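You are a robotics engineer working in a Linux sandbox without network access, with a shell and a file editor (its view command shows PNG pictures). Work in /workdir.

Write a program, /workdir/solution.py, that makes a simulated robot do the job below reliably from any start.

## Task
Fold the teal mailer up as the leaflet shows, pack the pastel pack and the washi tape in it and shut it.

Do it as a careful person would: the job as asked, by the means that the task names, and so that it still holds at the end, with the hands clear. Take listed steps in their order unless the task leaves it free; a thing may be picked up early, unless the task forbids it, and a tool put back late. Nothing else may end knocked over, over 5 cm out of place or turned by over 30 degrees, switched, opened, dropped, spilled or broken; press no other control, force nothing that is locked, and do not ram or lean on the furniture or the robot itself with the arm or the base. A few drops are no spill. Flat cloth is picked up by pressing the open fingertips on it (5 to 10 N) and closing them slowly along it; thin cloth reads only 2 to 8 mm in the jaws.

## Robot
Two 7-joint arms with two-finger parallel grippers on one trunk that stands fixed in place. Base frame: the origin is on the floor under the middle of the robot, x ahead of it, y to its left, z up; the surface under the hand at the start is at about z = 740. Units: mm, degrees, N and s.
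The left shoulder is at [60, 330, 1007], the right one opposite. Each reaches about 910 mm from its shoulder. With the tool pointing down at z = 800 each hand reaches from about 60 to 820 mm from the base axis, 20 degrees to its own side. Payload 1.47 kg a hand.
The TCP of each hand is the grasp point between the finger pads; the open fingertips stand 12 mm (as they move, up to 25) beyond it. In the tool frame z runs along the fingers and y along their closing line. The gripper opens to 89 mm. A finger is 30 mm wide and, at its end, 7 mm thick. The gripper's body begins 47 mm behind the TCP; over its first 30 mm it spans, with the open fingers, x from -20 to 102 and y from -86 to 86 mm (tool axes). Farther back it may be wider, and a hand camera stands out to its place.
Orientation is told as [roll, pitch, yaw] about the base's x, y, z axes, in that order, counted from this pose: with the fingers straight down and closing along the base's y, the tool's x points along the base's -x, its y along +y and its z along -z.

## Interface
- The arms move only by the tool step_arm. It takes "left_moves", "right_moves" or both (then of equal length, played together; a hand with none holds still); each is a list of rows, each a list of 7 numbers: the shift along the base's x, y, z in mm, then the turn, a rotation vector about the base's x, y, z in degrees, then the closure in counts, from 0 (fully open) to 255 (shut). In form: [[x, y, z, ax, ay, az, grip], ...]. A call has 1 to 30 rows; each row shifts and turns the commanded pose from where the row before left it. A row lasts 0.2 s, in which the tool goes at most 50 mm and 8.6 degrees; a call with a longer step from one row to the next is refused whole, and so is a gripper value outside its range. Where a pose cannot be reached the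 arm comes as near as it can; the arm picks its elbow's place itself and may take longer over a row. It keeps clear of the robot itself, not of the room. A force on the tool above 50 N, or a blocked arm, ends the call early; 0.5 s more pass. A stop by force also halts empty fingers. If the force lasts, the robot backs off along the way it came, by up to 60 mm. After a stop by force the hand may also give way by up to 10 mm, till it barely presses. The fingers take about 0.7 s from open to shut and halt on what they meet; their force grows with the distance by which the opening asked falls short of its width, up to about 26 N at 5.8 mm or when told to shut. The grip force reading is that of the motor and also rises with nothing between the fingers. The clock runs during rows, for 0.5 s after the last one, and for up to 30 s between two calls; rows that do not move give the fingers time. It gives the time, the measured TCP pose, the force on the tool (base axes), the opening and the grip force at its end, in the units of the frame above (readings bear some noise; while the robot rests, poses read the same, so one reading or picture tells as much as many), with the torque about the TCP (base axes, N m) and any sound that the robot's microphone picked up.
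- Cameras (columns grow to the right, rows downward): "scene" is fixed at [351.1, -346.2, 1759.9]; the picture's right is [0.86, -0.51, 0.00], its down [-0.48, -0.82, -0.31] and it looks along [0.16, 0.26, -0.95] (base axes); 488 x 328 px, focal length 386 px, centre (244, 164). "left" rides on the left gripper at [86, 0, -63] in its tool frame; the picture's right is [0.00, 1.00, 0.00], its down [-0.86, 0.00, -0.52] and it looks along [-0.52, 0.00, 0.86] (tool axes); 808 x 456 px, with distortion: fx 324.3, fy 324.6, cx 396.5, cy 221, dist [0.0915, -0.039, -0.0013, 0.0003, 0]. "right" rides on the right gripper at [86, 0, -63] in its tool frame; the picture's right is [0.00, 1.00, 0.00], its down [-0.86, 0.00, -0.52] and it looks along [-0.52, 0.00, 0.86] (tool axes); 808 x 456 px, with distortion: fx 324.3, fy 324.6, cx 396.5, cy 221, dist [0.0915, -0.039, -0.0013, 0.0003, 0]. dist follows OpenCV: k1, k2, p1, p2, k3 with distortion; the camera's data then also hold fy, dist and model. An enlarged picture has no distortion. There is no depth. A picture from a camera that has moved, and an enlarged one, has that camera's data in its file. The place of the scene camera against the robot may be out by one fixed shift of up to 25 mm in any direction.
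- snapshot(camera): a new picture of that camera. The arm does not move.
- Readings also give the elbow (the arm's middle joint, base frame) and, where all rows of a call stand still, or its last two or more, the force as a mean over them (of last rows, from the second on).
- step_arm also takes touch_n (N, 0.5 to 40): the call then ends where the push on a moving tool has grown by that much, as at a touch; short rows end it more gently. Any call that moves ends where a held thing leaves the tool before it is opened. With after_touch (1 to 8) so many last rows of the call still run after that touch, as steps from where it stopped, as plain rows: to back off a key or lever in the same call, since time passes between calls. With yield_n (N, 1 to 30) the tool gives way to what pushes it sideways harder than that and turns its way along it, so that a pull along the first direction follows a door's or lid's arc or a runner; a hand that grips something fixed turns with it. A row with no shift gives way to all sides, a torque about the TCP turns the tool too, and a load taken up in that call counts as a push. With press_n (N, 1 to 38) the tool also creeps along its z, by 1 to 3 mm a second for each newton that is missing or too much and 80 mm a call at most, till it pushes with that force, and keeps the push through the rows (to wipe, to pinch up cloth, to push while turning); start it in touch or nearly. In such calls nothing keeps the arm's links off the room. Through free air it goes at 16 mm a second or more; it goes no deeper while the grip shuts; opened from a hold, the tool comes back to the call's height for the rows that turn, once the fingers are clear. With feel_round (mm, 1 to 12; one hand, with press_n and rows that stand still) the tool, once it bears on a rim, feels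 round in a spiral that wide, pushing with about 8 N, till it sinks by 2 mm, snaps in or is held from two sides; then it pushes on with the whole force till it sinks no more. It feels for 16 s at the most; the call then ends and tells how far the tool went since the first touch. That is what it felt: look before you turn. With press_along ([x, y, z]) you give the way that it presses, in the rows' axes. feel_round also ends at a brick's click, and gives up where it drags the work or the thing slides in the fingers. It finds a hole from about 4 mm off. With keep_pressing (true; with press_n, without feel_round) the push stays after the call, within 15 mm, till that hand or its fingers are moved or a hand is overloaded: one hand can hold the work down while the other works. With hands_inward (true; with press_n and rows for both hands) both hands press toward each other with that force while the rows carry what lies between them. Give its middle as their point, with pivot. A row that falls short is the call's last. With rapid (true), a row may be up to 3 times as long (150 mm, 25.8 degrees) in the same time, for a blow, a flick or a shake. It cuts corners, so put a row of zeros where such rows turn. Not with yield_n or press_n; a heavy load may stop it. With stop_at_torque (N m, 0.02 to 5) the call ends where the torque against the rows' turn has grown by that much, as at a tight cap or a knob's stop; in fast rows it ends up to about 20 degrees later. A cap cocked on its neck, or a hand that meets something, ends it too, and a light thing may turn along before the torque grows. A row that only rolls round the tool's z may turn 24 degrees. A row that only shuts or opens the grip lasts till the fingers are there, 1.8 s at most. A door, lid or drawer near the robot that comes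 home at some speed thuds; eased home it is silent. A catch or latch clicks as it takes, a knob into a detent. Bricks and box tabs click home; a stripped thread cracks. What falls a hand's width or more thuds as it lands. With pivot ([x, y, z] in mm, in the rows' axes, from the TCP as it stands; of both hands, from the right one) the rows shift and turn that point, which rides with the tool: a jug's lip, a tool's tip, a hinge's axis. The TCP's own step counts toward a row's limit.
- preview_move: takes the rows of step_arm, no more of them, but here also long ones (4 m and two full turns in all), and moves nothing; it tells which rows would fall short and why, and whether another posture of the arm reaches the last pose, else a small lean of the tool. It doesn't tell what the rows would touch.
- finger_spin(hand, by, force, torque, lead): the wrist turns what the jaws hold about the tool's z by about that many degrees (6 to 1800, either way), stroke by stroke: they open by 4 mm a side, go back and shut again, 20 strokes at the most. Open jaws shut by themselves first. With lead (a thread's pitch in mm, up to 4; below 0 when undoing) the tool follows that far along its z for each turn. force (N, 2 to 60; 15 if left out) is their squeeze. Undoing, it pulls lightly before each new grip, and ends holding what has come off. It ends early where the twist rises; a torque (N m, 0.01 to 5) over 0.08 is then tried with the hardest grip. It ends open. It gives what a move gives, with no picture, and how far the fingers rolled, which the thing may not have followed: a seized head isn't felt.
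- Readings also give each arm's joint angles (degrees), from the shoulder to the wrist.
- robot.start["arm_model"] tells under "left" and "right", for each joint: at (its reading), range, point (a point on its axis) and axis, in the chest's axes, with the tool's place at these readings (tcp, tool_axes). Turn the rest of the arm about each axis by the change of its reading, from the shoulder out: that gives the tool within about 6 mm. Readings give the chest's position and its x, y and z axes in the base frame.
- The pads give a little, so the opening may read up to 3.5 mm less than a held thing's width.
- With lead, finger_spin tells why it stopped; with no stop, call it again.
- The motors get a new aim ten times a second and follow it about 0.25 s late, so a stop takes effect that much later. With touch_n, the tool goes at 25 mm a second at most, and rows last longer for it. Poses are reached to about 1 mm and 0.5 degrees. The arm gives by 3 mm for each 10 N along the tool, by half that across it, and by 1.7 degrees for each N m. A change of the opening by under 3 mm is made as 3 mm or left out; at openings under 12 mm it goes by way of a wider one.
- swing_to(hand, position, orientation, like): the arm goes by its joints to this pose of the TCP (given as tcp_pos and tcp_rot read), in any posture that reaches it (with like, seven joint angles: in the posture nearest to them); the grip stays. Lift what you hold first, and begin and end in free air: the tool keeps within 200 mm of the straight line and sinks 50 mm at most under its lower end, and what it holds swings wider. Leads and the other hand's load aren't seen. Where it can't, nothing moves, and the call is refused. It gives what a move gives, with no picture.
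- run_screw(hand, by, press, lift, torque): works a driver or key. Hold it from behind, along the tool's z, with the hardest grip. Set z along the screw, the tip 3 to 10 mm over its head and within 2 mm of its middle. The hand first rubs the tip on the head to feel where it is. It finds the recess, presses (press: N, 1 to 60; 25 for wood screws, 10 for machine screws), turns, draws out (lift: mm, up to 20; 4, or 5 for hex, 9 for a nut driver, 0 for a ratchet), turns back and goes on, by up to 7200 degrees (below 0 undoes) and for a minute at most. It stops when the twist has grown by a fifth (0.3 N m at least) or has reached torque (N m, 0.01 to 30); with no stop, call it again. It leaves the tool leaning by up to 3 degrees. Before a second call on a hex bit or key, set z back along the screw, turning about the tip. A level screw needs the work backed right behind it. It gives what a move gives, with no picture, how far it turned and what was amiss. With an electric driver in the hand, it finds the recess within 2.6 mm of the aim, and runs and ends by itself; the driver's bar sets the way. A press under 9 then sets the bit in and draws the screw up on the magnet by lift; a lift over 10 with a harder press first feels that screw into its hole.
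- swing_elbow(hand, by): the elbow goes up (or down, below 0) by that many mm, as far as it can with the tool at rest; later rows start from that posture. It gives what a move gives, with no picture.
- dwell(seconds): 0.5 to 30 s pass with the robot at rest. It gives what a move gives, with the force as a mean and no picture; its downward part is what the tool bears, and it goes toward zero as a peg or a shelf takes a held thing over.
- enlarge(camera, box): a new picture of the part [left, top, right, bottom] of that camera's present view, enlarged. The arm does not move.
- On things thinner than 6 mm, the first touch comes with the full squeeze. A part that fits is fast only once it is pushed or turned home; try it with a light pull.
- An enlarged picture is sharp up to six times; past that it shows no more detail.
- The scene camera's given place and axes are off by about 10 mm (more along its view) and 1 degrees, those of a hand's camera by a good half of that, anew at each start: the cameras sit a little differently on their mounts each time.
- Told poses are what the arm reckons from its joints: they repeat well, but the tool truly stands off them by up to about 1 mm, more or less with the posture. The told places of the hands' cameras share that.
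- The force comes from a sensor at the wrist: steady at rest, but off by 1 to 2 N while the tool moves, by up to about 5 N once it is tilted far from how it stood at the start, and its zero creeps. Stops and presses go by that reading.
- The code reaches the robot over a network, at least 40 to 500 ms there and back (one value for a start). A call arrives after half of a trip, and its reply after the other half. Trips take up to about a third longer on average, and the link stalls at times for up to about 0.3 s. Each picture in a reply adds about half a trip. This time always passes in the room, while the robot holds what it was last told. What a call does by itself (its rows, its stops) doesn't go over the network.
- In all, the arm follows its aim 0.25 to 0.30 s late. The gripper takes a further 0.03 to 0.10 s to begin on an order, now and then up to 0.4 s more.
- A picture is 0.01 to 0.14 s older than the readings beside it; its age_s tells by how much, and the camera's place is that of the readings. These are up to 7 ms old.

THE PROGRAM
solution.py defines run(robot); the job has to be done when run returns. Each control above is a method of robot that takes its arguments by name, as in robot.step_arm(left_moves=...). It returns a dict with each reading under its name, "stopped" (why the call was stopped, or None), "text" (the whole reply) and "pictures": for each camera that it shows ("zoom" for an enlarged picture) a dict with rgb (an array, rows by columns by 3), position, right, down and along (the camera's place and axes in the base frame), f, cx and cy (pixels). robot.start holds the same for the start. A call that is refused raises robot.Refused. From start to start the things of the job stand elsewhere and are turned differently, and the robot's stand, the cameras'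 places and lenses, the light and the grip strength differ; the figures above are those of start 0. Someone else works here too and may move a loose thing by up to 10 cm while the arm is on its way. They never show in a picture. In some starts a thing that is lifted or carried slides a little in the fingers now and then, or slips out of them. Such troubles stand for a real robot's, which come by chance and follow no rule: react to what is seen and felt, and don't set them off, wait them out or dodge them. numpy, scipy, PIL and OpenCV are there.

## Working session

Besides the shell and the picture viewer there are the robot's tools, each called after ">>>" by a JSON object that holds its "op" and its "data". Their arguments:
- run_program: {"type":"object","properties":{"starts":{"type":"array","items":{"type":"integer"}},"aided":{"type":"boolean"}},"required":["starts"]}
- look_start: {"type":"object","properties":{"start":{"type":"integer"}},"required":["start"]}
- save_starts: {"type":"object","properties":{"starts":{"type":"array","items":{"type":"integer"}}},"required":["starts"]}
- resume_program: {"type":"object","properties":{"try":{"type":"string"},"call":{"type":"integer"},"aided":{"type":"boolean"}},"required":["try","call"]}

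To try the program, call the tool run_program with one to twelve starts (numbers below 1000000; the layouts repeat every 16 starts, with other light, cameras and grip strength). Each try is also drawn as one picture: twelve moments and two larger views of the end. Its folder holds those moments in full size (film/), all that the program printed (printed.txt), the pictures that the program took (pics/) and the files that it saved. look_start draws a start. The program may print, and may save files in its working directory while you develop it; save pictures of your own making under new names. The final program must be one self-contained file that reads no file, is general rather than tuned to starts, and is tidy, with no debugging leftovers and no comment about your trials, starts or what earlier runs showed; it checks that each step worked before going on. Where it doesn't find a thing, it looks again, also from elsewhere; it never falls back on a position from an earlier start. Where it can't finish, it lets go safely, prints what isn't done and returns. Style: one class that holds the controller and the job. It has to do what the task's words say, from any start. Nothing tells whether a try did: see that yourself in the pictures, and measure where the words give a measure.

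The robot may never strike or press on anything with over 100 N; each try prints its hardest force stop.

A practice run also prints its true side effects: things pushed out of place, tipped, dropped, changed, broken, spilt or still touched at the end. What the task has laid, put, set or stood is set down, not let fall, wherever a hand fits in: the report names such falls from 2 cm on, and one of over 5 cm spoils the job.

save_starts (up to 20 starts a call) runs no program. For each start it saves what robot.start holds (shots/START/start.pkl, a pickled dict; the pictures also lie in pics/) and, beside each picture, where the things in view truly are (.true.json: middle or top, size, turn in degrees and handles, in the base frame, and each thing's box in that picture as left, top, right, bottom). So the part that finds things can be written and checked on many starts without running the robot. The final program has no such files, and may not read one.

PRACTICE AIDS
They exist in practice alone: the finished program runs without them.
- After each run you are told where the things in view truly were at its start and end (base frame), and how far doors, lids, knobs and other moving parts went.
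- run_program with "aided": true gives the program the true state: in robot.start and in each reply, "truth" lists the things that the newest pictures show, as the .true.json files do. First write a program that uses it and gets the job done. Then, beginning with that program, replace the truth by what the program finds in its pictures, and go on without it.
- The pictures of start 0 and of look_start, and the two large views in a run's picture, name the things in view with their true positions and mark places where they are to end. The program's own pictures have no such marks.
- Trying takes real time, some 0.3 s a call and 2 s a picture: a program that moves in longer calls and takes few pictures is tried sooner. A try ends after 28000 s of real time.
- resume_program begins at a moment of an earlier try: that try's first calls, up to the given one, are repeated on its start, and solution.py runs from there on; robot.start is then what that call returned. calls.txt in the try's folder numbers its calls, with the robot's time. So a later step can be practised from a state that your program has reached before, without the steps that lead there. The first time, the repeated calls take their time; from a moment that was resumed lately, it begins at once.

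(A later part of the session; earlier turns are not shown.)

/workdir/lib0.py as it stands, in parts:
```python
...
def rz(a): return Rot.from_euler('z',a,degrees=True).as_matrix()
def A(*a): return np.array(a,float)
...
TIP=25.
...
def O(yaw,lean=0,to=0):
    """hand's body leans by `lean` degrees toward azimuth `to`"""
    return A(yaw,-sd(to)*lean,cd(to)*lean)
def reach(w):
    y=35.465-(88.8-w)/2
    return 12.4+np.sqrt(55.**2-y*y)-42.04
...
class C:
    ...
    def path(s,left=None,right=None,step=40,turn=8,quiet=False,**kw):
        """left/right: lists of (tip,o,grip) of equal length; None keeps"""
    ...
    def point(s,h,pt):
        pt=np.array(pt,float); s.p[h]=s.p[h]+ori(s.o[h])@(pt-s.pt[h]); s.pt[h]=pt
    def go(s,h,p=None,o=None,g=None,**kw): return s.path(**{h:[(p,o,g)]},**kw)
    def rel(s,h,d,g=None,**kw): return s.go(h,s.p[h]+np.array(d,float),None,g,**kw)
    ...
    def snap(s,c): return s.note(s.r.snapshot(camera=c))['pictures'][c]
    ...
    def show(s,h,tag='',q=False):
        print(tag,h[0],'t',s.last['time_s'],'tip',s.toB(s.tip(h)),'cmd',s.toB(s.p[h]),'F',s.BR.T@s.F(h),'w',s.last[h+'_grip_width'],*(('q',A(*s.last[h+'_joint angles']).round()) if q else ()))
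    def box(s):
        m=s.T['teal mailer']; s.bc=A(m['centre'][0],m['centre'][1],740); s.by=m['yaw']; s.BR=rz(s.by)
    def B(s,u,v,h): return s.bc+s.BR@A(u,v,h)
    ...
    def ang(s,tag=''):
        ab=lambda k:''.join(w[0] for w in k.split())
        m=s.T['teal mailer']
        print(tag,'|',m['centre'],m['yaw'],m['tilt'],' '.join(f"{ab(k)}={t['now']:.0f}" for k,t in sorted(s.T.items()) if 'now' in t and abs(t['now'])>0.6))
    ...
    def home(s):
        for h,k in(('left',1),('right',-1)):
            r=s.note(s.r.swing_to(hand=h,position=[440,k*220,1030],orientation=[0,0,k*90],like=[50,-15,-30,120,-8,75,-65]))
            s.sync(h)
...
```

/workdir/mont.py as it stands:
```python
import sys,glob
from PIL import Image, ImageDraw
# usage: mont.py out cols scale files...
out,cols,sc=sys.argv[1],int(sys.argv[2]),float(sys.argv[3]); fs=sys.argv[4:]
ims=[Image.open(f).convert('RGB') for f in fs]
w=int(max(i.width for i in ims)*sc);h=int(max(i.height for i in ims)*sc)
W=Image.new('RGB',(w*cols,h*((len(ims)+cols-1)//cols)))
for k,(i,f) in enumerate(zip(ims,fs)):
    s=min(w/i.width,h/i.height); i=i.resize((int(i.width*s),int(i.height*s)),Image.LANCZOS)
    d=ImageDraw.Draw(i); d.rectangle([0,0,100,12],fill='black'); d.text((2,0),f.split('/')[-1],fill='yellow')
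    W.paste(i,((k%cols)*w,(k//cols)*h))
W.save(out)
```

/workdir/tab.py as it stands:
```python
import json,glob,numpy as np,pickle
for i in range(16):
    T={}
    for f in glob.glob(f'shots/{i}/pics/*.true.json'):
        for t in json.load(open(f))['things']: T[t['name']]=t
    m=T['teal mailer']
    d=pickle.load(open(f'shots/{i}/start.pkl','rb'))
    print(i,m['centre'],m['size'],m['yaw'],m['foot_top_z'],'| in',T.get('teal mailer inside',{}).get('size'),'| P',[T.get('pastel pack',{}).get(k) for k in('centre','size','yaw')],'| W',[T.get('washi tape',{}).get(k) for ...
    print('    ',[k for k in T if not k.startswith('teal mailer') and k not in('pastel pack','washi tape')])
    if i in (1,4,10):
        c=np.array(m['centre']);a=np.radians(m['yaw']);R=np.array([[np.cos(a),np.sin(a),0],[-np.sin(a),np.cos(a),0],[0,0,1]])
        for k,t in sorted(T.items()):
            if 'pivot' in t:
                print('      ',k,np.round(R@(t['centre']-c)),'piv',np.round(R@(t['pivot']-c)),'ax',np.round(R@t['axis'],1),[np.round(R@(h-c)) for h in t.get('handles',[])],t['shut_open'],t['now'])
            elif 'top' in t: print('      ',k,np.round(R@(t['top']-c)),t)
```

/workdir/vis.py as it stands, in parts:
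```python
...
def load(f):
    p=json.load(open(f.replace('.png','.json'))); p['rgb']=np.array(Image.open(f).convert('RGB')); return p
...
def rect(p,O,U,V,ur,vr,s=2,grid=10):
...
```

View /workdir/start0/pics/000_scene.png

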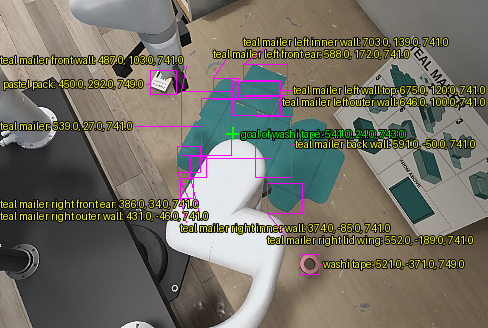

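```bash
cd /workdir && python3 tab.py; ls pics; ls runs/017_start4 runs/017_start4/film
```

```text
0 [539.0, 27.0, 741.0] [196.0, 123.0, 3.0] -146.0 [740.0, 743.0] | in [152.0, 96.0] | P [[450.0, 292.0, 749.0], [50.0, 100.0, 18.0], 127.0] | W [[521.0, -371.0, 749.0], [47.0, 47.0, 18.0]] [-0.2, -0.0, 1006.9]
     []
1 [590.0, 5.0, 741.0] [196.0, 123.0, 3.0] -155.0 [740.0, 743.0] | in [152.0, 96.0] | P [[549.0, 251.0, 749.0], [50.0, 100.0, 18.0], -122.0] | W [[471.0, -342.0, 749.0], [47.0, 47.0, 18.0]] [-0.0, -0.2, 1007.1]
     []
       teal mailer back wall [-0. 94.  0.] piv [ 0. 62.  0.] ax [1. 0. 0.] [] [90.0, 0.0] -0.0
       teal mailer front wall [  1. -92.   0.] piv [  0. -61.   0.] ax [-1. -0.  0.] [] [90.0, 0.0] 0.0
       teal mailer inside [-0.  4.  2.] {'name': 'teal mailer inside', 'top': [592.0, 1.0, 743.0], 'size': [152.0, 96.0], 'yaw': -155.0}
       teal mailer left front ear [-121.  -92.    0.] piv [-95. -94.   0.] ax [-0.  1.  0.] [array([-144.,  -88.,    0.])] [90.0, 0.0] -0.0
       teal mailer lid [ -1. 185.   0.] piv [ -0. 125.   0.] ax [1. 0. 0.] [] [90.0, 0.0] 0.0
       teal mailer right back ear [123.  93.   0.] piv [95. 95.  0.] ax [ 0. -1.  0.] [array([144.,  88.,   0.])] [90.0, 0.0] 0.0
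       teal mailer right front ear [123. -91.   0.] piv [ 96. -93.   0.] ax [ 0. -1.  0.] [array([145., -86.,   0.])] [90.0, 0.0] -0.0
       teal mailer right inner wall [199.   1.   0.] piv [168.   1.   0.] ax [ 0. -1.  0.] [array([222.,   1.,   0.])] [90.0, 0.0] 0.0
       teal mailer right lid wing [110. 186.   0.] piv [ 87. 184.   0.] ax [ 0. -1.  0.] [array([132., 199.,   0.])] [90.0, 0.0] 0.0
       teal mailer right outer wall [131.   1.   0.] piv [98.  0.  0.] ax [ 0. -1.  0.] [] [90.0, 0.0] 0.0
       teal mailer right wall top [165.   1.   0.] piv [161.   1.   0.] ax [ 0. -1.  0.] [] [90.0, 0.0] 0.0
       teal mailer tuck flap [ -1. 273.   0.] piv [ -1. 244.   0.] ax [1. 0. 0.] [array([ -1., 293.,   0.])] [90.0, 0.0] -0.0
2 [463.0, 90.0, 742.0] [196.0, 123.0, 3.0] -70.0 [740.0, 743.0] | in [152.0, 96.0] | P [[485.0, 320.0, 749.0], [50.0, 100.0, 18.0], -125.0] | W [[494.0, -316.0, 749.0], [47.0, 47.0, 18.0]] [-0.1, -0.0, 1007.1]
     []
3 [610.0, 40.0, 741.0] [196.0, 123.0, 3.0] 162.0 [740.0, 743.0] | in [152.0, 96.0] | P [[549.0, 288.0, 749.0], [50.0, 100.0, 18.0], -2.0] | W [[521.0, -327.0, 749.0], [47.0, 47.0, 18.0]] [-0.1, -0.2, 1007.1]
     []
4 [570.0, 53.0, 741.0] [196.0, 123.0, 3.0] -106.0 [740.0, 743.0] | in [152.0, 96.0] | P [[655.0, 358.0, 749.0], [50.0, 100.0, 18.0], 105.0] | W [[606.0, -286.0, 749.0], [47.0, 47.0, 18.0]] [-0.1, -0.1, 1007.0]
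     []
       teal mailer back wall [ 0. 94.  0.] piv [ 0. 61.  0.] ax [ 1. -0.  0.] [] [90.0, 0.0] -0.0
       teal mailer front wall [ -0. -93.   0.] piv [ -0. -61.   0.] ax [-1.  0.  0.] [] [90.0, 0.0] 0.0
       teal mailer inside [-0.  4.  2.] {'name': 'teal mailer inside', 'top': [574.0, 52.0, 743.0], 'size': [152.0, 96.0], 'yaw': -106.0}
       teal mailer right back ear [123.  91.   0.] piv [96. 94.  0.] ax [-0. -1.  0.] [array([145.,  87.,   0.])] [90.0, 0.0] 0.0
       teal mailer right front ear [122. -92.   0.] piv [ 94. -94.   0.] ax [-0. -1.  0.] [array([144., -88.,   0.])] [90.0, 0.0] -0.0
       teal mailer right inner wall [199.  -1.   0.] piv [169.  -1.   0.] ax [-0. -1.  0.] [array([223.,  -1.,   0.])] [90.0, 0.0] 0.0
       teal mailer right lid wing [111. 185.   0.] piv [ 88. 182.   0.] ax [-0. -1.  0.] [array([134., 198.,   0.])] [90.0, 0.0] 0.0
       teal mailer right outer wall [130.  -0.   0.] piv [99.  0.  0.] ax [-0. -1.  0.] [] [90.0, 0.0] 0.0
       teal mailer right wall top [165.  -1.   0.] piv [161.  -1.   0.] ax [-0. -1.  0.] [] [90.0, 0.0] 0.0
5 [448.0, 31.0, 741.0] [196.0, 123.0, 3.0] -101.0 [740.0, 743.0] | in [152.0, 96.0] | P [[506.0, 360.0, 749.0], [50.0, 100.0, 18.0], -175.0] | W [[466.0, -290.0, 749.0], [47.0, 47.0, 18.0]] [0.2, -0.2, 1006.8]
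     []
6 [578.0, 28.0, 741.0] [196.0, 123.0, 3.0] -54.0 [740.0, 743.0] | in [152.0, 96.0] | P [[531.0, 381.0, 749.0], [50.0, 100.0, 18.0], 167.0] | W [[543.0, -285.0, 749.0], [47.0, 47.0, 18.0]] [0.1, -0.0, 1006.9]
     []
7 [596.0, 191.0, 741.0] [196.0, 123.0, 3.0] -161.0 [740.0, 743.0] | in [152.0, 96.0] | P [[484.0, 427.0, 749.0], [50.0, 100.0, 18.0], -148.0] | W [[479.0, -213.0, 749.0], [47.0, 47.0, 18.0]] [0.1, 0.1, 1006.8]
     []
8 [581.0, -122.0, 741.0] [196.0, 123.0, 3.0] 50.0 [740.0, 743.0] | in [152.0, 96.0] | P [[481.0, 243.0, 749.0], [50.0, 100.0, 18.0], 53.0] | W [[487.0, -418.0, 749.0], [47.0, 47.0, 18.0]] [-0.0, -0.0, 1007.1]
     []
9 [586.0, -42.0, 741.0] [196.0, 123.0, 3.0] 48.0 [740.0, 743.0] | in [152.0, 96.0] | P [[504.0, 323.0, 749.0], [50.0, 100.0, 18.0], -48.0] | W [[511.0, -305.0, 749.0], [47.0, 47.0, 18.0]] [-0.2, -0.1, 1007.1]
     []
10 [541.0, 97.0, 741.0] [196.0, 123.0, 3.0] -48.0 [740.0, 743.0] | in [152.0, 96.0] | P [[514.0, 382.0, 749.0], [50.0, 100.0, 18.0], -24.0] | W [[545.0, -253.0, 749.0], [47.0, 47.0, 18.0]] [0.2, 0.0, 1006.9]
     []
       teal mailer back wall [-1. 93.  0.] piv [-0. 61.  0.] ax [1. 0. 0.] [] [90.0, 0.0] -0.0
       teal mailer front wall [ -0. -93.   0.] piv [ -0. -62.   0.] ax [-1. -0.  0.] [] [90.0, 0.0] 0.0
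       teal mailer inside [-0.  4.  2.] {'name': 'teal mailer inside', 'top': [544.0, 100.0, 743.0], 'size': [152.0, 96.0], 'yaw': -48.0}
       teal mailer left back ear [-122.   91.    0.] piv [-95.  93.   0.] ax [-0.  1.  0.] [array([-145.,   87.,    0.])] [90.0, 0.0] 0.0
       teal mailer left front ear [-123.  -91.    0.] piv [-96. -94.   0.] ax [-0.  1.  0.] [array([-144.,  -88.,    0.])] [90.0, 0.0] -0.0
       teal mailer left inner wall [-200.   -1.    0.] piv [-169.   -0.    0.] ax [-0.  1.  0.] [array([-222.,   -0.,    0.])] [90.0, 0.0] 0.0
       teal mailer left lid wing [-111.  185.    0.] piv [-87. 182.   0.] ax [-0.  1.  0.] [array([-134.,  198.,    0.])] [90.0, 0.0] 0.0
       teal mailer left outer wall [-130.    0.    0.] piv [-98.  -0.   0.] ax [-0.  1.  0.] [] [90.0, 0.0] 0.0
       teal mailer left wall top [-165.   -1.    0.] piv [-161.    0.    0.] ax [-0.  1.  0.] [] [90.0, 0.0] 0.0
       teal mailer lid [ -0. 185.   0.] piv [ -1. 125.   0.] ax [1. 0. 0.] [] [90.0, 0.0] 0.0
       teal mailer right front ear [122. -91.   0.] piv [ 95. -93.   0.] ax [ 0. -1.  0.] [array([144., -88.,   0.])] [90.0, 0.0] -0.0
       teal mailer right outer wall [130.   0.   0.] piv [98.  0.  0.] ax [ 0. -1.  0.] [] [90.0, 0.0] 0.0
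       teal mailer right wall top [164.   0.   0.] piv [161.  -0.   0.] ax [ 0. -1.  0.] [] [90.0, 0.0] 0.0
11 [552.0, 21.0, 741.0] [196.0, 123.0, 3.0] -25.0 [740.0, 743.0] | in [152.0, 96.0] | P [[525.0, 309.0, 749.0], [50.0, 100.0, 18.0], 105.0] | W [[569.0, -293.0, 749.0], [47.0, 47.0, 18.0]] [-0.1, 0.1, 1007.1]
     []
12 [499.0, -70.0, 741.0] [196.0, 123.0, 3.0] -113.0 [740.0, 743.0] | in [152.0, 96.0] | P [[458.0, 292.0, 749.0], [50.0, 100.0, 18.0], 122.0] | W [[463.0, -376.0, 749.0], [47.0, 47.0, 18.0]] [-0.2, 0.1, 1006.8]
     []
13 [629.0, 188.0, 741.0] [196.0, 123.0, 3.0] 157.0 [740.0, 743.0] | in [152.0, 96.0] | P [[502.0, 441.0, 749.0], [50.0, 100.0, 18.0], 43.0] | W [[518.0, -233.0, 749.0], [47.0, 47.0, 18.0]] [-0.1, -0.0, 1007.1]
     []
14 [522.0, -58.0, 741.0] [196.0, 123.0, 3.0] -70.0 [740.0, 743.0] | in [152.0, 96.0] | P [[588.0, 185.0, 749.0], [50.0, 100.0, 18.0], -158.0] | W [[518.0, -456.0, 749.0], [47.0, 47.0, 18.0]] [-0.2, -0.2, 1007.0]
     []
15 [588.0, 35.0, 741.0] [196.0, 123.0, 3.0] 157.0 [740.0, 743.0] | in [152.0, 96.0] | P [[541.0, 246.0, 749.0], [50.0, 100.0, 18.0], -2.0] | W [[465.0, -354.0, 749.0], [47.0, 47.0, 18.0]] [-0.1, 0.3, 1007.1]
     []
all_scene.png
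leaf.png
m.png
m2.png
runs/017_start4:
calls.txt
film
film.png
printed.txt
solution.py

runs/017_start4/film:
00_0s.png
01_7s.png
02_13s.png
03_19s.png
04_25s.png
05_31s.png
06_44s.png
07_50s.png
08_57s.png
09_63s.png
10_70s.png
11_72s.png
```

View /workdir/pics/leaf.png

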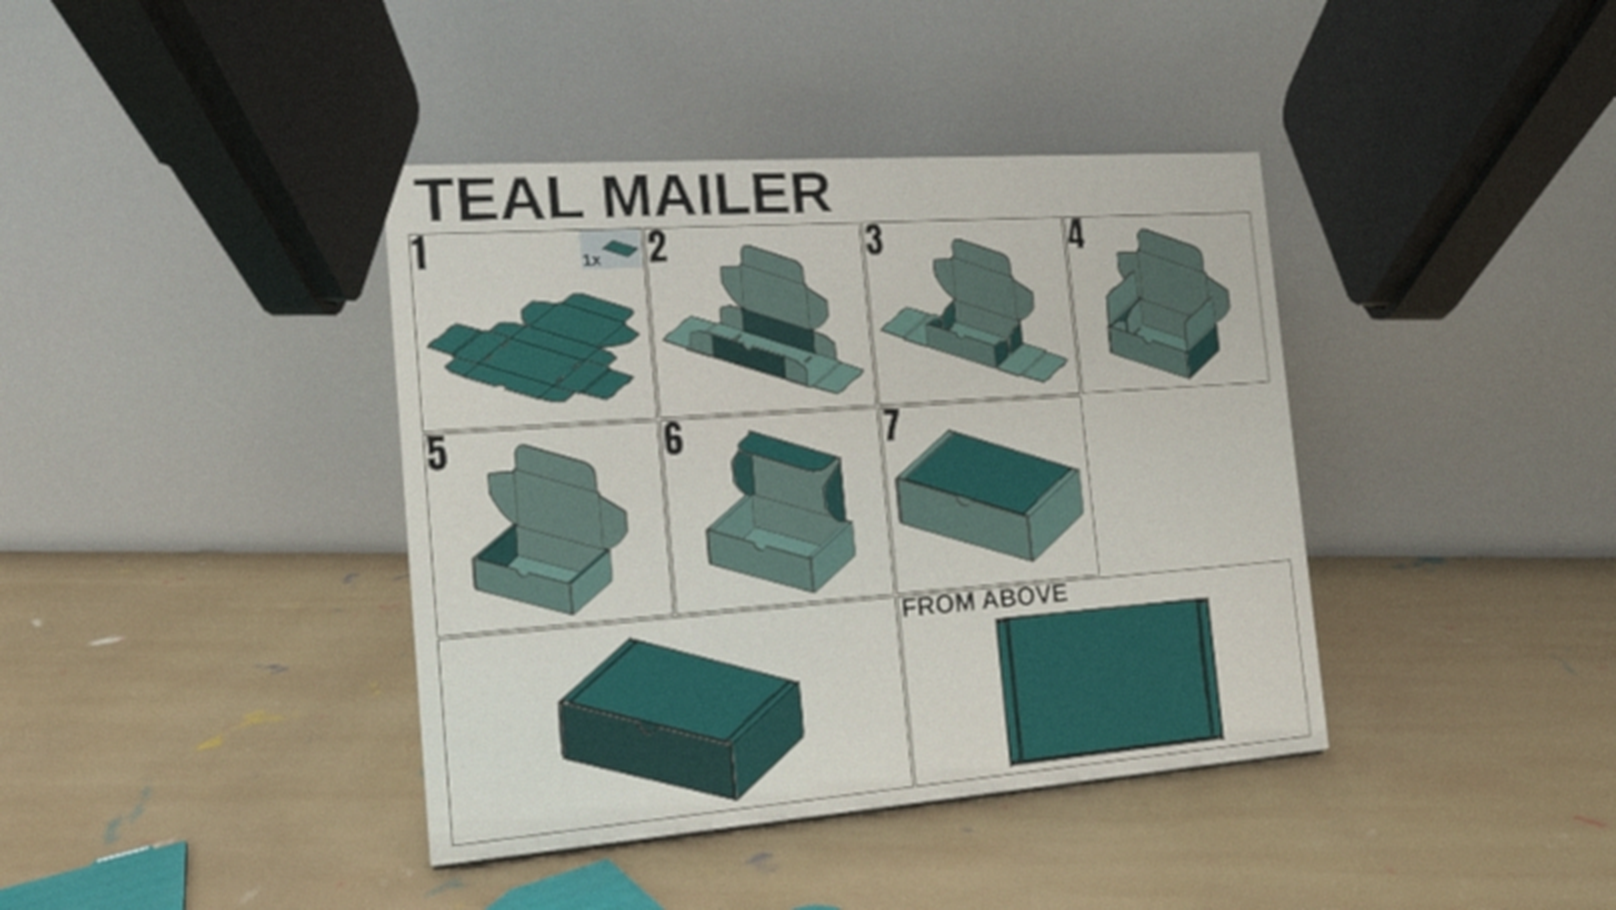

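View /workdir/pics/all_scene.png

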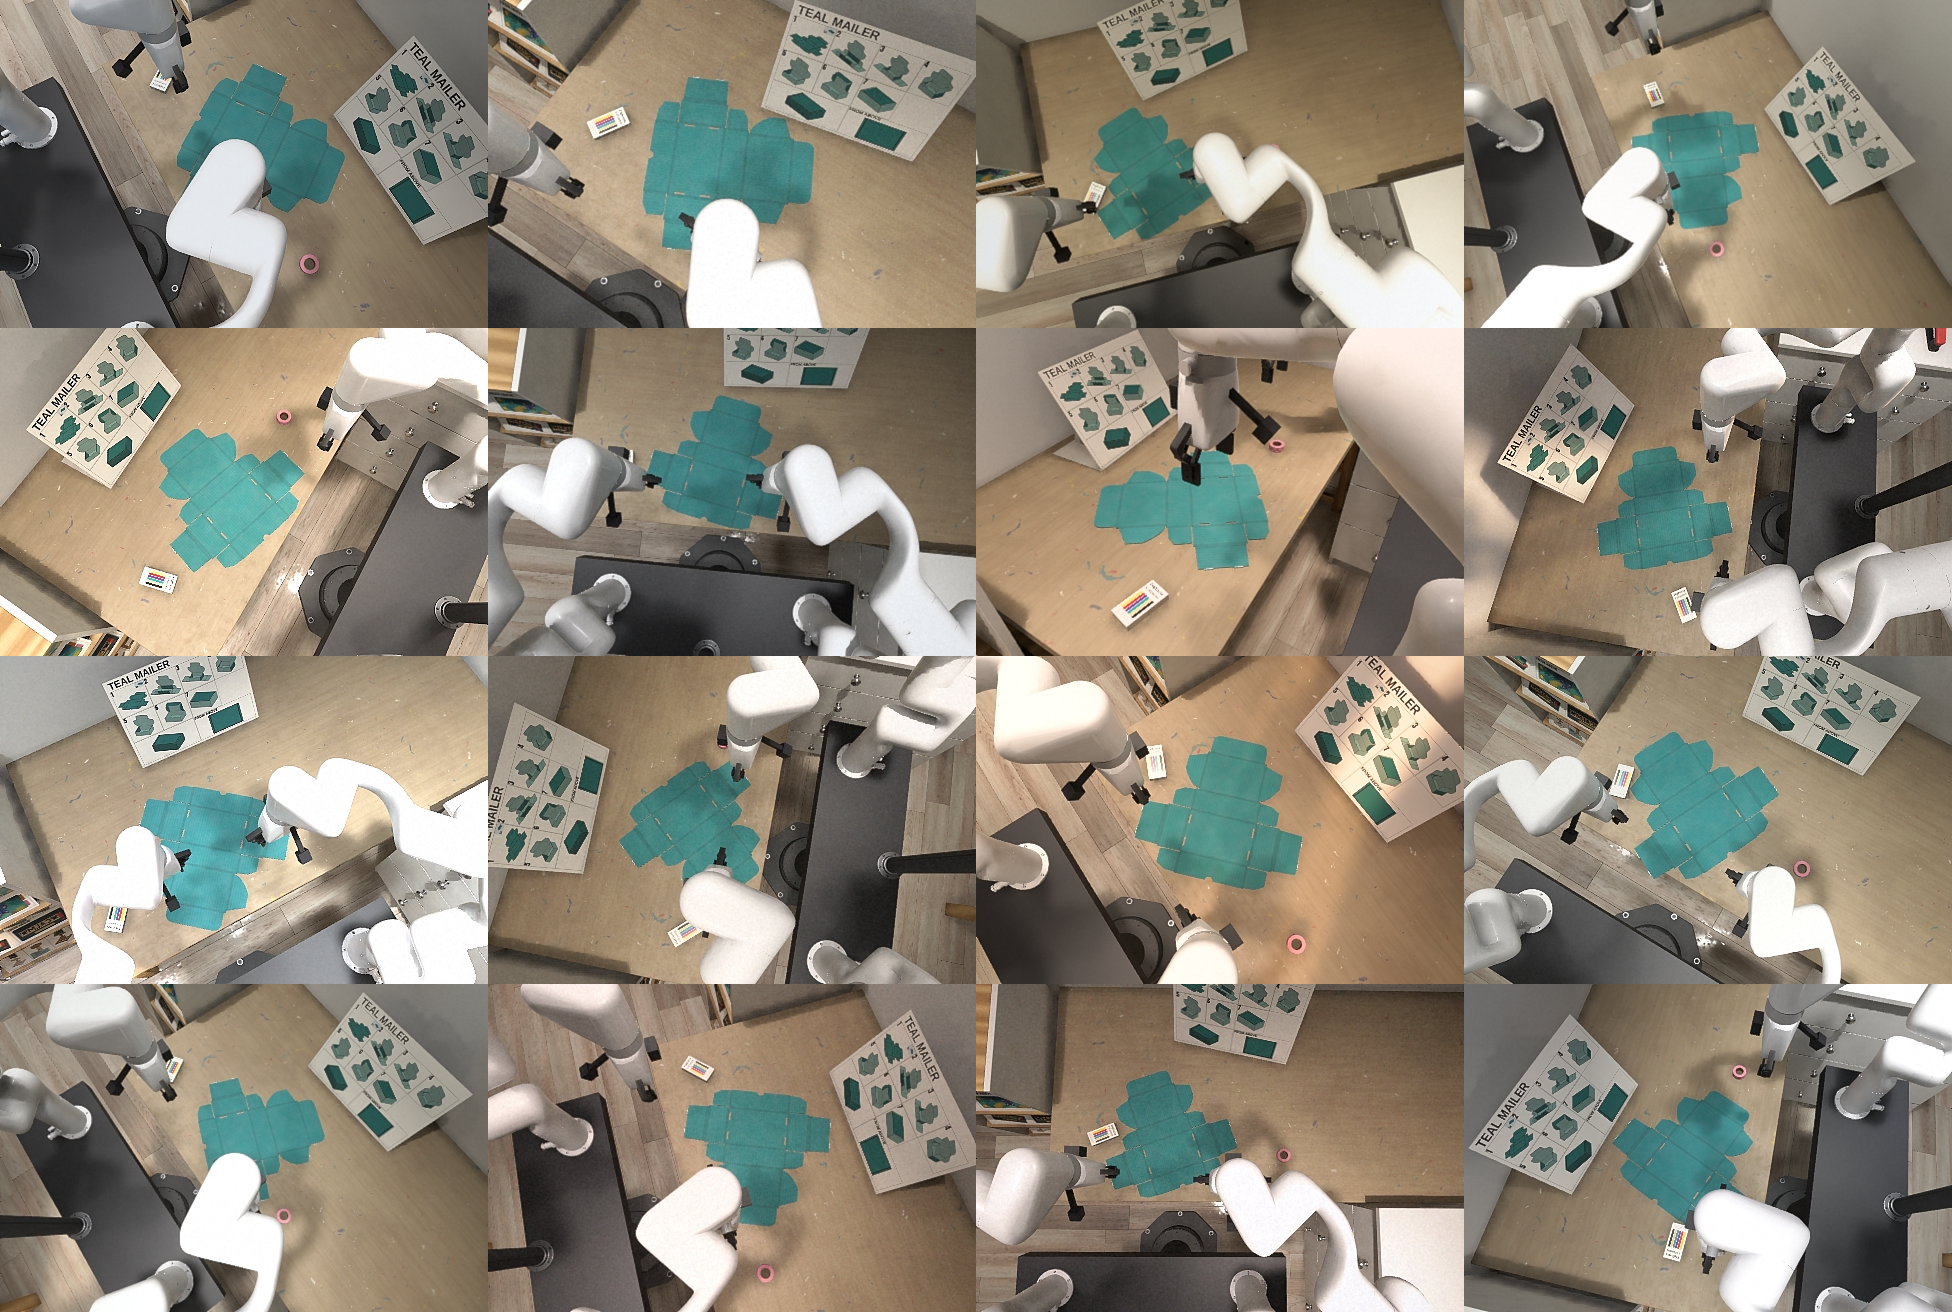

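View /workdir/runs/015_start4/film.png

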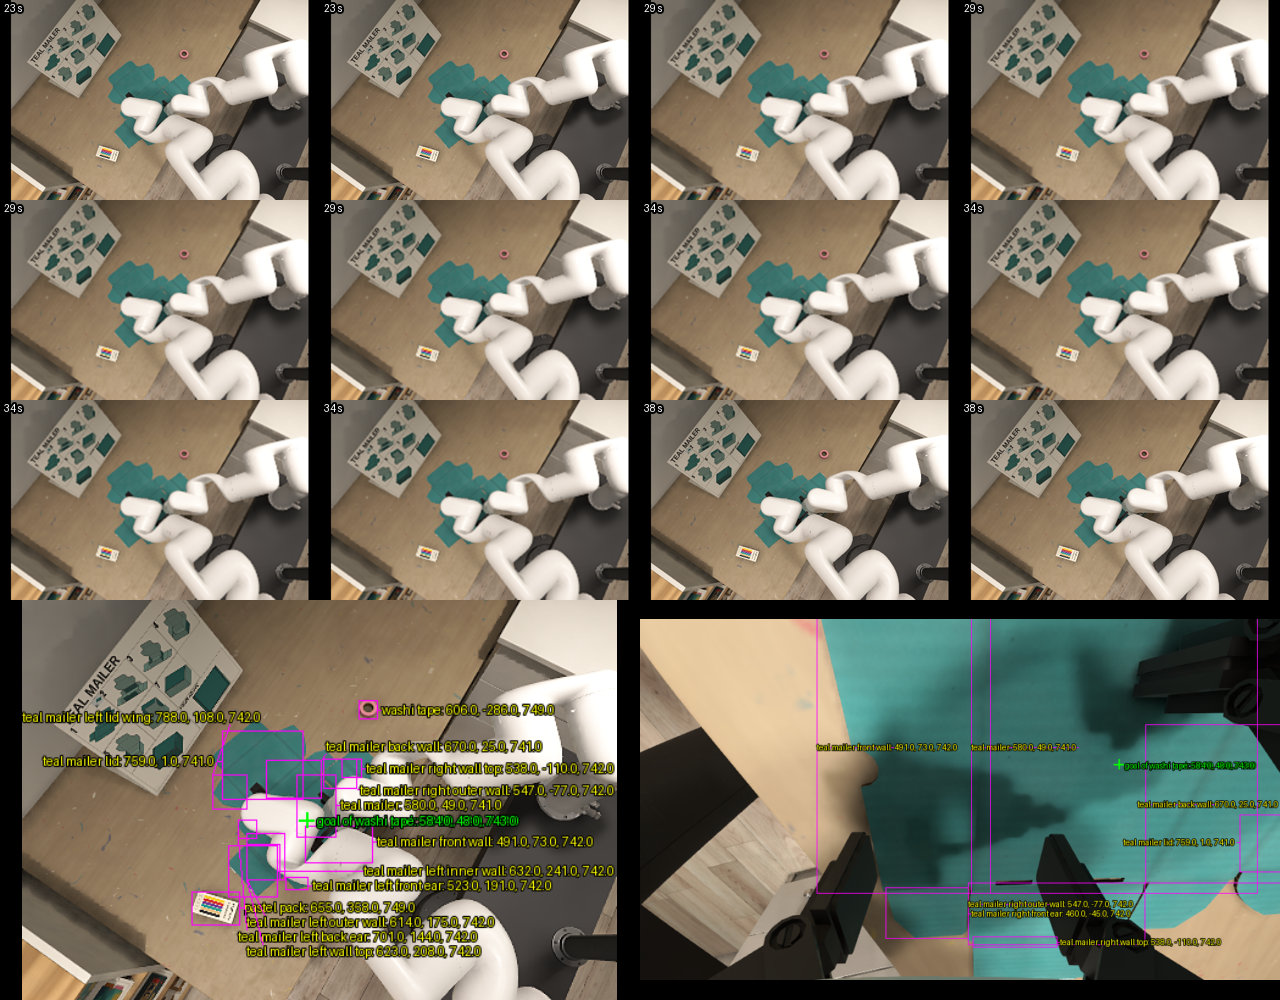

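```bash
cd /workdir && sed -n '/^def run/,$p' runs/015_start4/solution.py; cut -c1-260 runs/015_start4/printed.txt | tail -50; sed -n '/^def run/,$p' runs/014_start4/solution.py | head -50
```

```text
def run(robot):
    c=C(robot); c.box(); w=80
    c.grip['right']=counts(w); c.point('right',(0,-w/2,reach(w)))
    L=63.5; u=35
    for k in range(8):
        c.rel('right',c.D(0,1.5,0)); c.show('right')
        if (c.BR.T@c.F('right'))[1]<-10: break
    c.show('left'); c.box(); c.show('right')
    p0=c.p['right'].copy()
    for a in (3,6,9,12,15,18,21,25,30):
        c.go('right',p0+c.D(0,L*(1-cd(a)),L*sd(a))); c.show('right',a); print(c.T['front wall']['now'])
    c.box()
    def at(a):
        if a<=82:
            d=min(15,max(0,a-20)*.4)
            return c.B(u,-61.5-L*cd(a)-1.5*sd(a)+d*sd(4),0.+L*sd(a)-d*cd(4)-1.5*cd(a)+1.5)
        return c.B(u,-61.5-48*cd(a)-1.5*sd(a),1.5+48*sd(a)-1.5*cd(a))
    a0=40
    for a1 in (60,90,110,130,150):
        if c.T['front wall']['now']<10: return
        c.path(right=[(at(a),) for a in np.linspace(a0,a1,8)]+[(None,)]*3); c.show('right',a1); c.ang('held')
        a0=a1*.3
        c.path(right=[(at(a),) for a in np.linspace(a1,a0,6)]); c.ang('free'); c.show('right')
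        c.dwell(2); c.ang('2 s')
    c.dwell(10); c.ang('12 s')
 r t 25.1 tip [  34.9 -122.6   -0.2] cmd [  34.6 -122.    -0.4] F [ 1.2 -6.1  2.4] w 81.3
 r t 25.9 tip [  35.2 -121.3   -0.4] cmd [  34.6 -120.5   -0.4] F [ 2.2 -7.   3.2] w 81.6
 r t 26.9 tip [  35.4 -120.6   -0.4] cmd [  34.6 -119.    -0.4] F [ 1.8 -7.5  3.4] w 81.6
 r t 27.8 tip [  35.8 -119.5   -0.4] cmd [  34.6 -117.5   -0.4] F [ 3.2 -8.4  4.1] w 81.9
 r t 28.7 tip [  35.7 -119.1   -0.6] cmd [  34.6 -116.    -0.4] F [ 3.5 -9.3  4.5] w 81.9
 r t 29.6 tip [  35.7 -118.3   -0.7] cmd [  34.6 -114.5   -0.4] F [  4.5 -10.6   4.9] w 82.4
 l t 29.6 tip [-39.7  23.8   2.4] cmd [-40.1  20.7   2.4] F [-4.  -1.3 23.4] w 0.0
 r t 29.6 tip [  35.8 -122.4   -0.7] cmd [  34.8 -118.6   -0.4] F [  4.5 -10.6   4.9] w 82.4
  # ['stops so far: 1, the hardest at 50 N', 'stopped in row 1 (left hand): the force on the tool passed its limit at 50 N (the readings are from after the stop); the commanded pose is now the measured one']
3 r t 30.5 tip [  36.3 -120.6   -0.1] cmd [  36.3 -120.6   -0.1] F [0.5 0.7 1. ] w 80.0
0.0
  # ['stops so far: 1, the hardest at 50 N']
6 r t 31.4 tip [  34.6 -119.4    5.7] cmd [  34.8 -118.3    6.3] F [ 0.5  0.3 -0.2] w 80.0
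0.0
  # ['stops so far: 1, the hardest at 50 N']
9 r t 32.3 tip [  34.6 -119.6    8.7] cmd [  34.8 -117.9    9.6] F [ 0.2 -0.  -0.2] w 80.0
0.0
  # ['stops so far: 1, the hardest at 50 N']
12 r t 33.1 tip [  34.5 -118.1   12.6] cmd [  34.8 -117.3   12.8] F [0.4 0.1 0. ] w 80.0
0.0
  # ['stops so far: 1, the hardest at 50 N']
15 r t 34.0 tip [  34.8 -118.7   15.9] cmd [  34.8 -116.5   16.1] F [0.3 0.3 0.1] w 80.0
0.0
  # ['stops so far: 1, the hardest at 50 N']
18 r t 34.9 tip [  34.6 -116.5   18.8] cmd [  34.8 -115.5   19.3] F [0.7 0.2 0.2] w 80.0
0.0
  # ['stops so far: 1, the hardest at 50 N']
21 r t 35.8 tip [  34.8 -115.4   21.9] cmd [  34.8 -114.4   22.4] F [ 0.2 -0.  -0.2] w 80.0
0.0
  # ['stops so far: 1, the hardest at 50 N']
25 r t 36.6 tip [  34.8 -114.    26.1] cmd [  34.8 -112.7   26.5] F [0.3 0.1 0.3] w 80.0
0.0
  # ['stops so far: 1, the hardest at 50 N']
30 r t 37.5 tip [  34.8 -111.    30.8] cmd [  34.8 -110.1   31.4] F [0.5 0.2 0. ] w 80.0
0.0
def run(robot):
    c=C(robot); c.box(); w=80
    c.grip['right']=counts(w); c.point('right',(0,-w/2,reach(w)))
    L=63.5
    c.rel('right',c.D(0,1,0)); c.show('right'); c.show('left')
    p0=c.p['right'].copy()
    for a in (1,2,3,4.5,6,8,10,13,16,20,25,30):
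        c.go('right',p0+c.D(0,L*(1-cd(a)),L*sd(a))); c.show('right',a); c.show('left'); print(c.T['front wall']['now'])
```

```bash
cd /workdir && cat > topv.py <<'E'
import vis,numpy as np,cv2,sys
from PIL import Image
for i in range(16):
    p=vis.load(f'shots/{i}/pics/000_scene.png')
    im=vis.rect(p,(0,0,740),(0,-1,0),(1,0,0),(-700,700),(100,1200),s=.35,grid=0)
    for x in range(200,1200,100):
        y=int((1200-x)*.35); cv2.line(im,(0,y),(490,y),(255,0,0) if x in(400,800) else (255,255,0),1) if x in (200,400,800) else cv2.line(im,(235,y),(255,y),(255,255,0),1)
    for yy in range(-600,700,200): cv2.line(im,(int((700+yy)*.35),370),(int((700+yy)*.35),385),(255,0,0),1)
    Image.fromarray(im).save(f'pics/top{i:02d}.png')
E
python3 topv.py && python3 mont.py pics/m.png 4 1 pics/top??.png
```

```text
(no output)
```

View /workdir/pics/m.png

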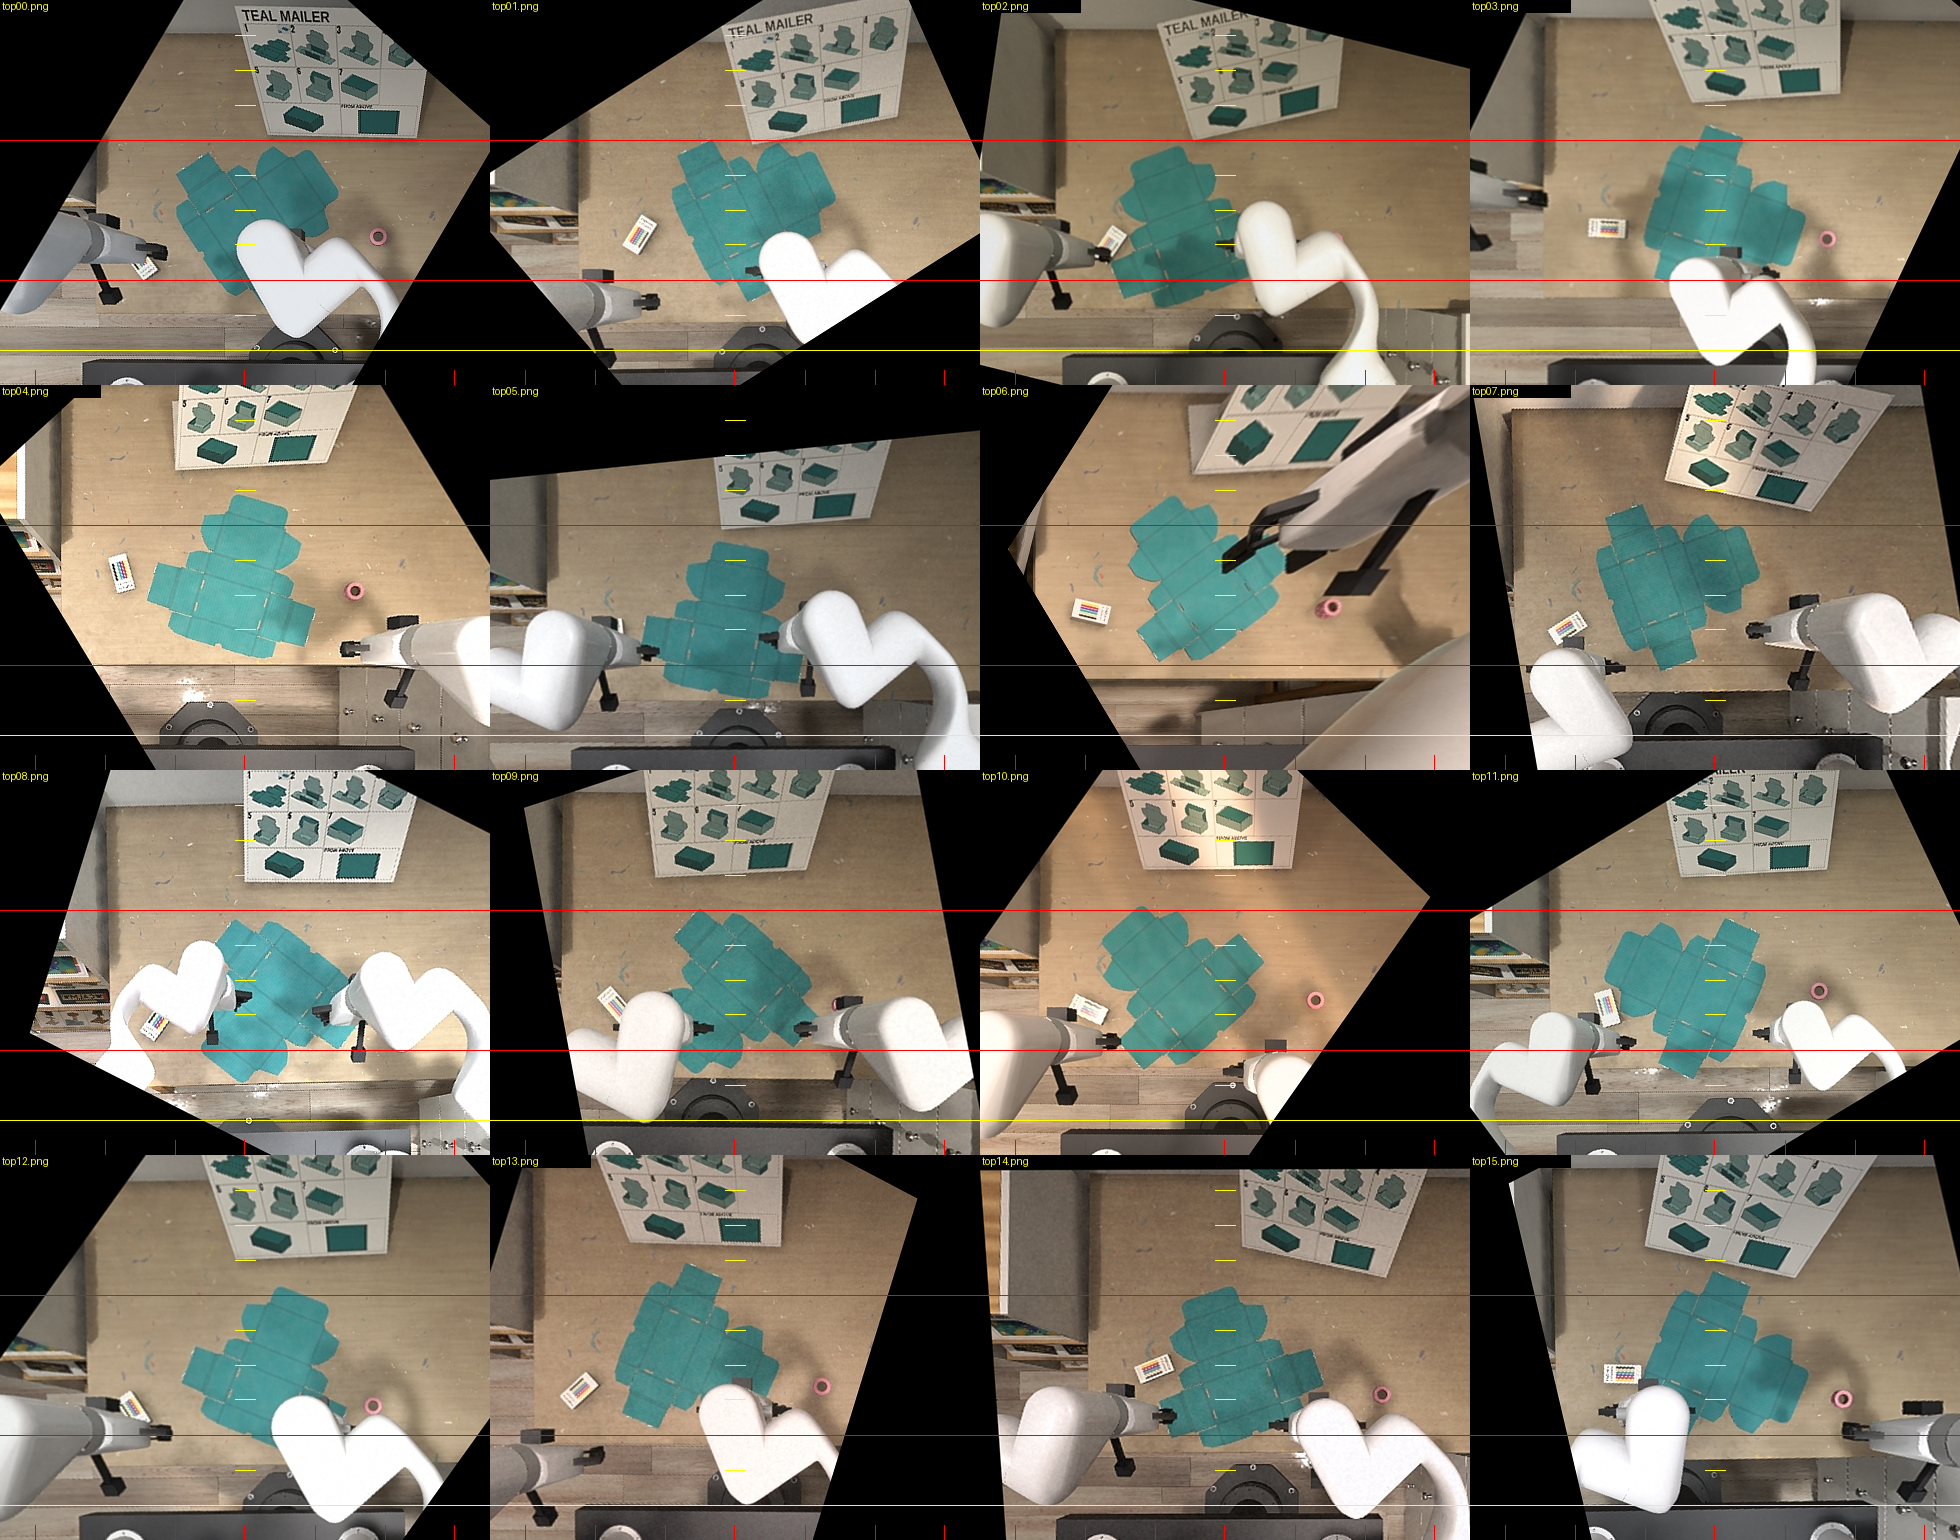

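```bash
cd /workdir && cat > lib1.py <<'E'
def wrap(a,p=360): return (a+p/2)%p-p/2
SG={'left':-1,'right':1}
class D(C):
    def feel(s,hs,depth=25,n=3):
        for h in hs:
            r=s.rel(h,(0,0,-depth),touch_n=n,step=4,quiet=True)
    def press(s,h,p,o,d=4):
        s.point(h,(0,0,TIP)); s.go(h,np.array(p)+A(0,0,15),o,255); s.go(h,np.array(p)-A(0,0,d),step=5)
    def cage(s,xy,yaw):
        s.box(); d=wrap(yaw-s.by); best=None
        for su in(1,-1):
            for sv in(1,-1):
                c=A(su*163,sv*79.5,0); w=s.BR@c; a0=wrap(np.degrees(np.arctan2(w[1],w[0]))-90)
                if abs(a0)>64: continue
                a1=np.clip(a0+d,-64,64); k=(round(abs(a1-a0)),-max(abs(a0),abs(a1)))
                if best is None or k>best[0]: best=(k,c,a1-a0)
        _,c,d=best; cs={'left':c,'right':-c}; hy={}
        for h in cs:
            mid=-SG[h]*100; hy[h]=mid+wrap(s.by+90+d/2-mid,180)-d/2; s.point(h,(0,0,TIP))
        print('cage',c,d,hy)
        out={h:np.sign(cs[h])*12 for h in cs}
        s.path(**{h:[(s.B(*(cs[h]+out[h])[:2],150),O(hy[h]),255),(s.B(*(cs[h]+out[h])[:2],10),)] for h in cs})
        s.feel(cs); z={h:s.p[h][2]-740-.5 for h in cs}; print('z',z)
        s.path(**{h:[(s.B(*cs[h][:2],z[h]),)] for h in cs},step=5)
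        for h in cs: s.show(h,'in')
        s.ang()
        W={h:[] for h in cs}; n=int(max(abs(d)/4,np.linalg.norm(A(*xy)-s.bc[:2])/15))+2
        for t in np.linspace(0,1,n+1)[1:]:
            m=s.bc+(A(*xy,740)-s.bc)*t
            for h in cs: W[h].append((m+rz(s.by+d*t)@cs[h]+A(0,0,z[h]),O(hy[h]+d*t)))
        s.path(**W); s.box(); s.ang('moved')
        for h in cs: s.show(h,'end',1)
        s.path(**{h:[(s.p[h]+s.D(*out[h]/4)+A(0,0,3),),(s.p[h]+s.D(*out[h]/4)+A(0,0,60),)] for h in cs}); s.box(); s.ang('free')
E
cat > e7.py <<'E'
def run(robot):
    c=D(robot); c.home(); c.cage((520,40),-90)
    c.snap('scene')
    c.press('left',c.B(-60,30,2.5),O(90,15,90),7); c.show('left','hold',1)
    w=88.8; h='right'; c.point(h,(0,-w/2,reach(w)))
    u=45
    c.go(h,c.B(u,-135,10),O(-90,8,180),0); c.show(h,'',1); c.show('left')
    c.feel([h]); c.show(h,'table'); c.show('left')
    c.rel(h,A(0,0,.3)+c.D(0,9,0),step=3); c.show(h); c.show('left'); c.snap('right'); c.snap('left')
E
cat lib0.py lib1.py e7.py > solution.py
```

```text
(no output)
```

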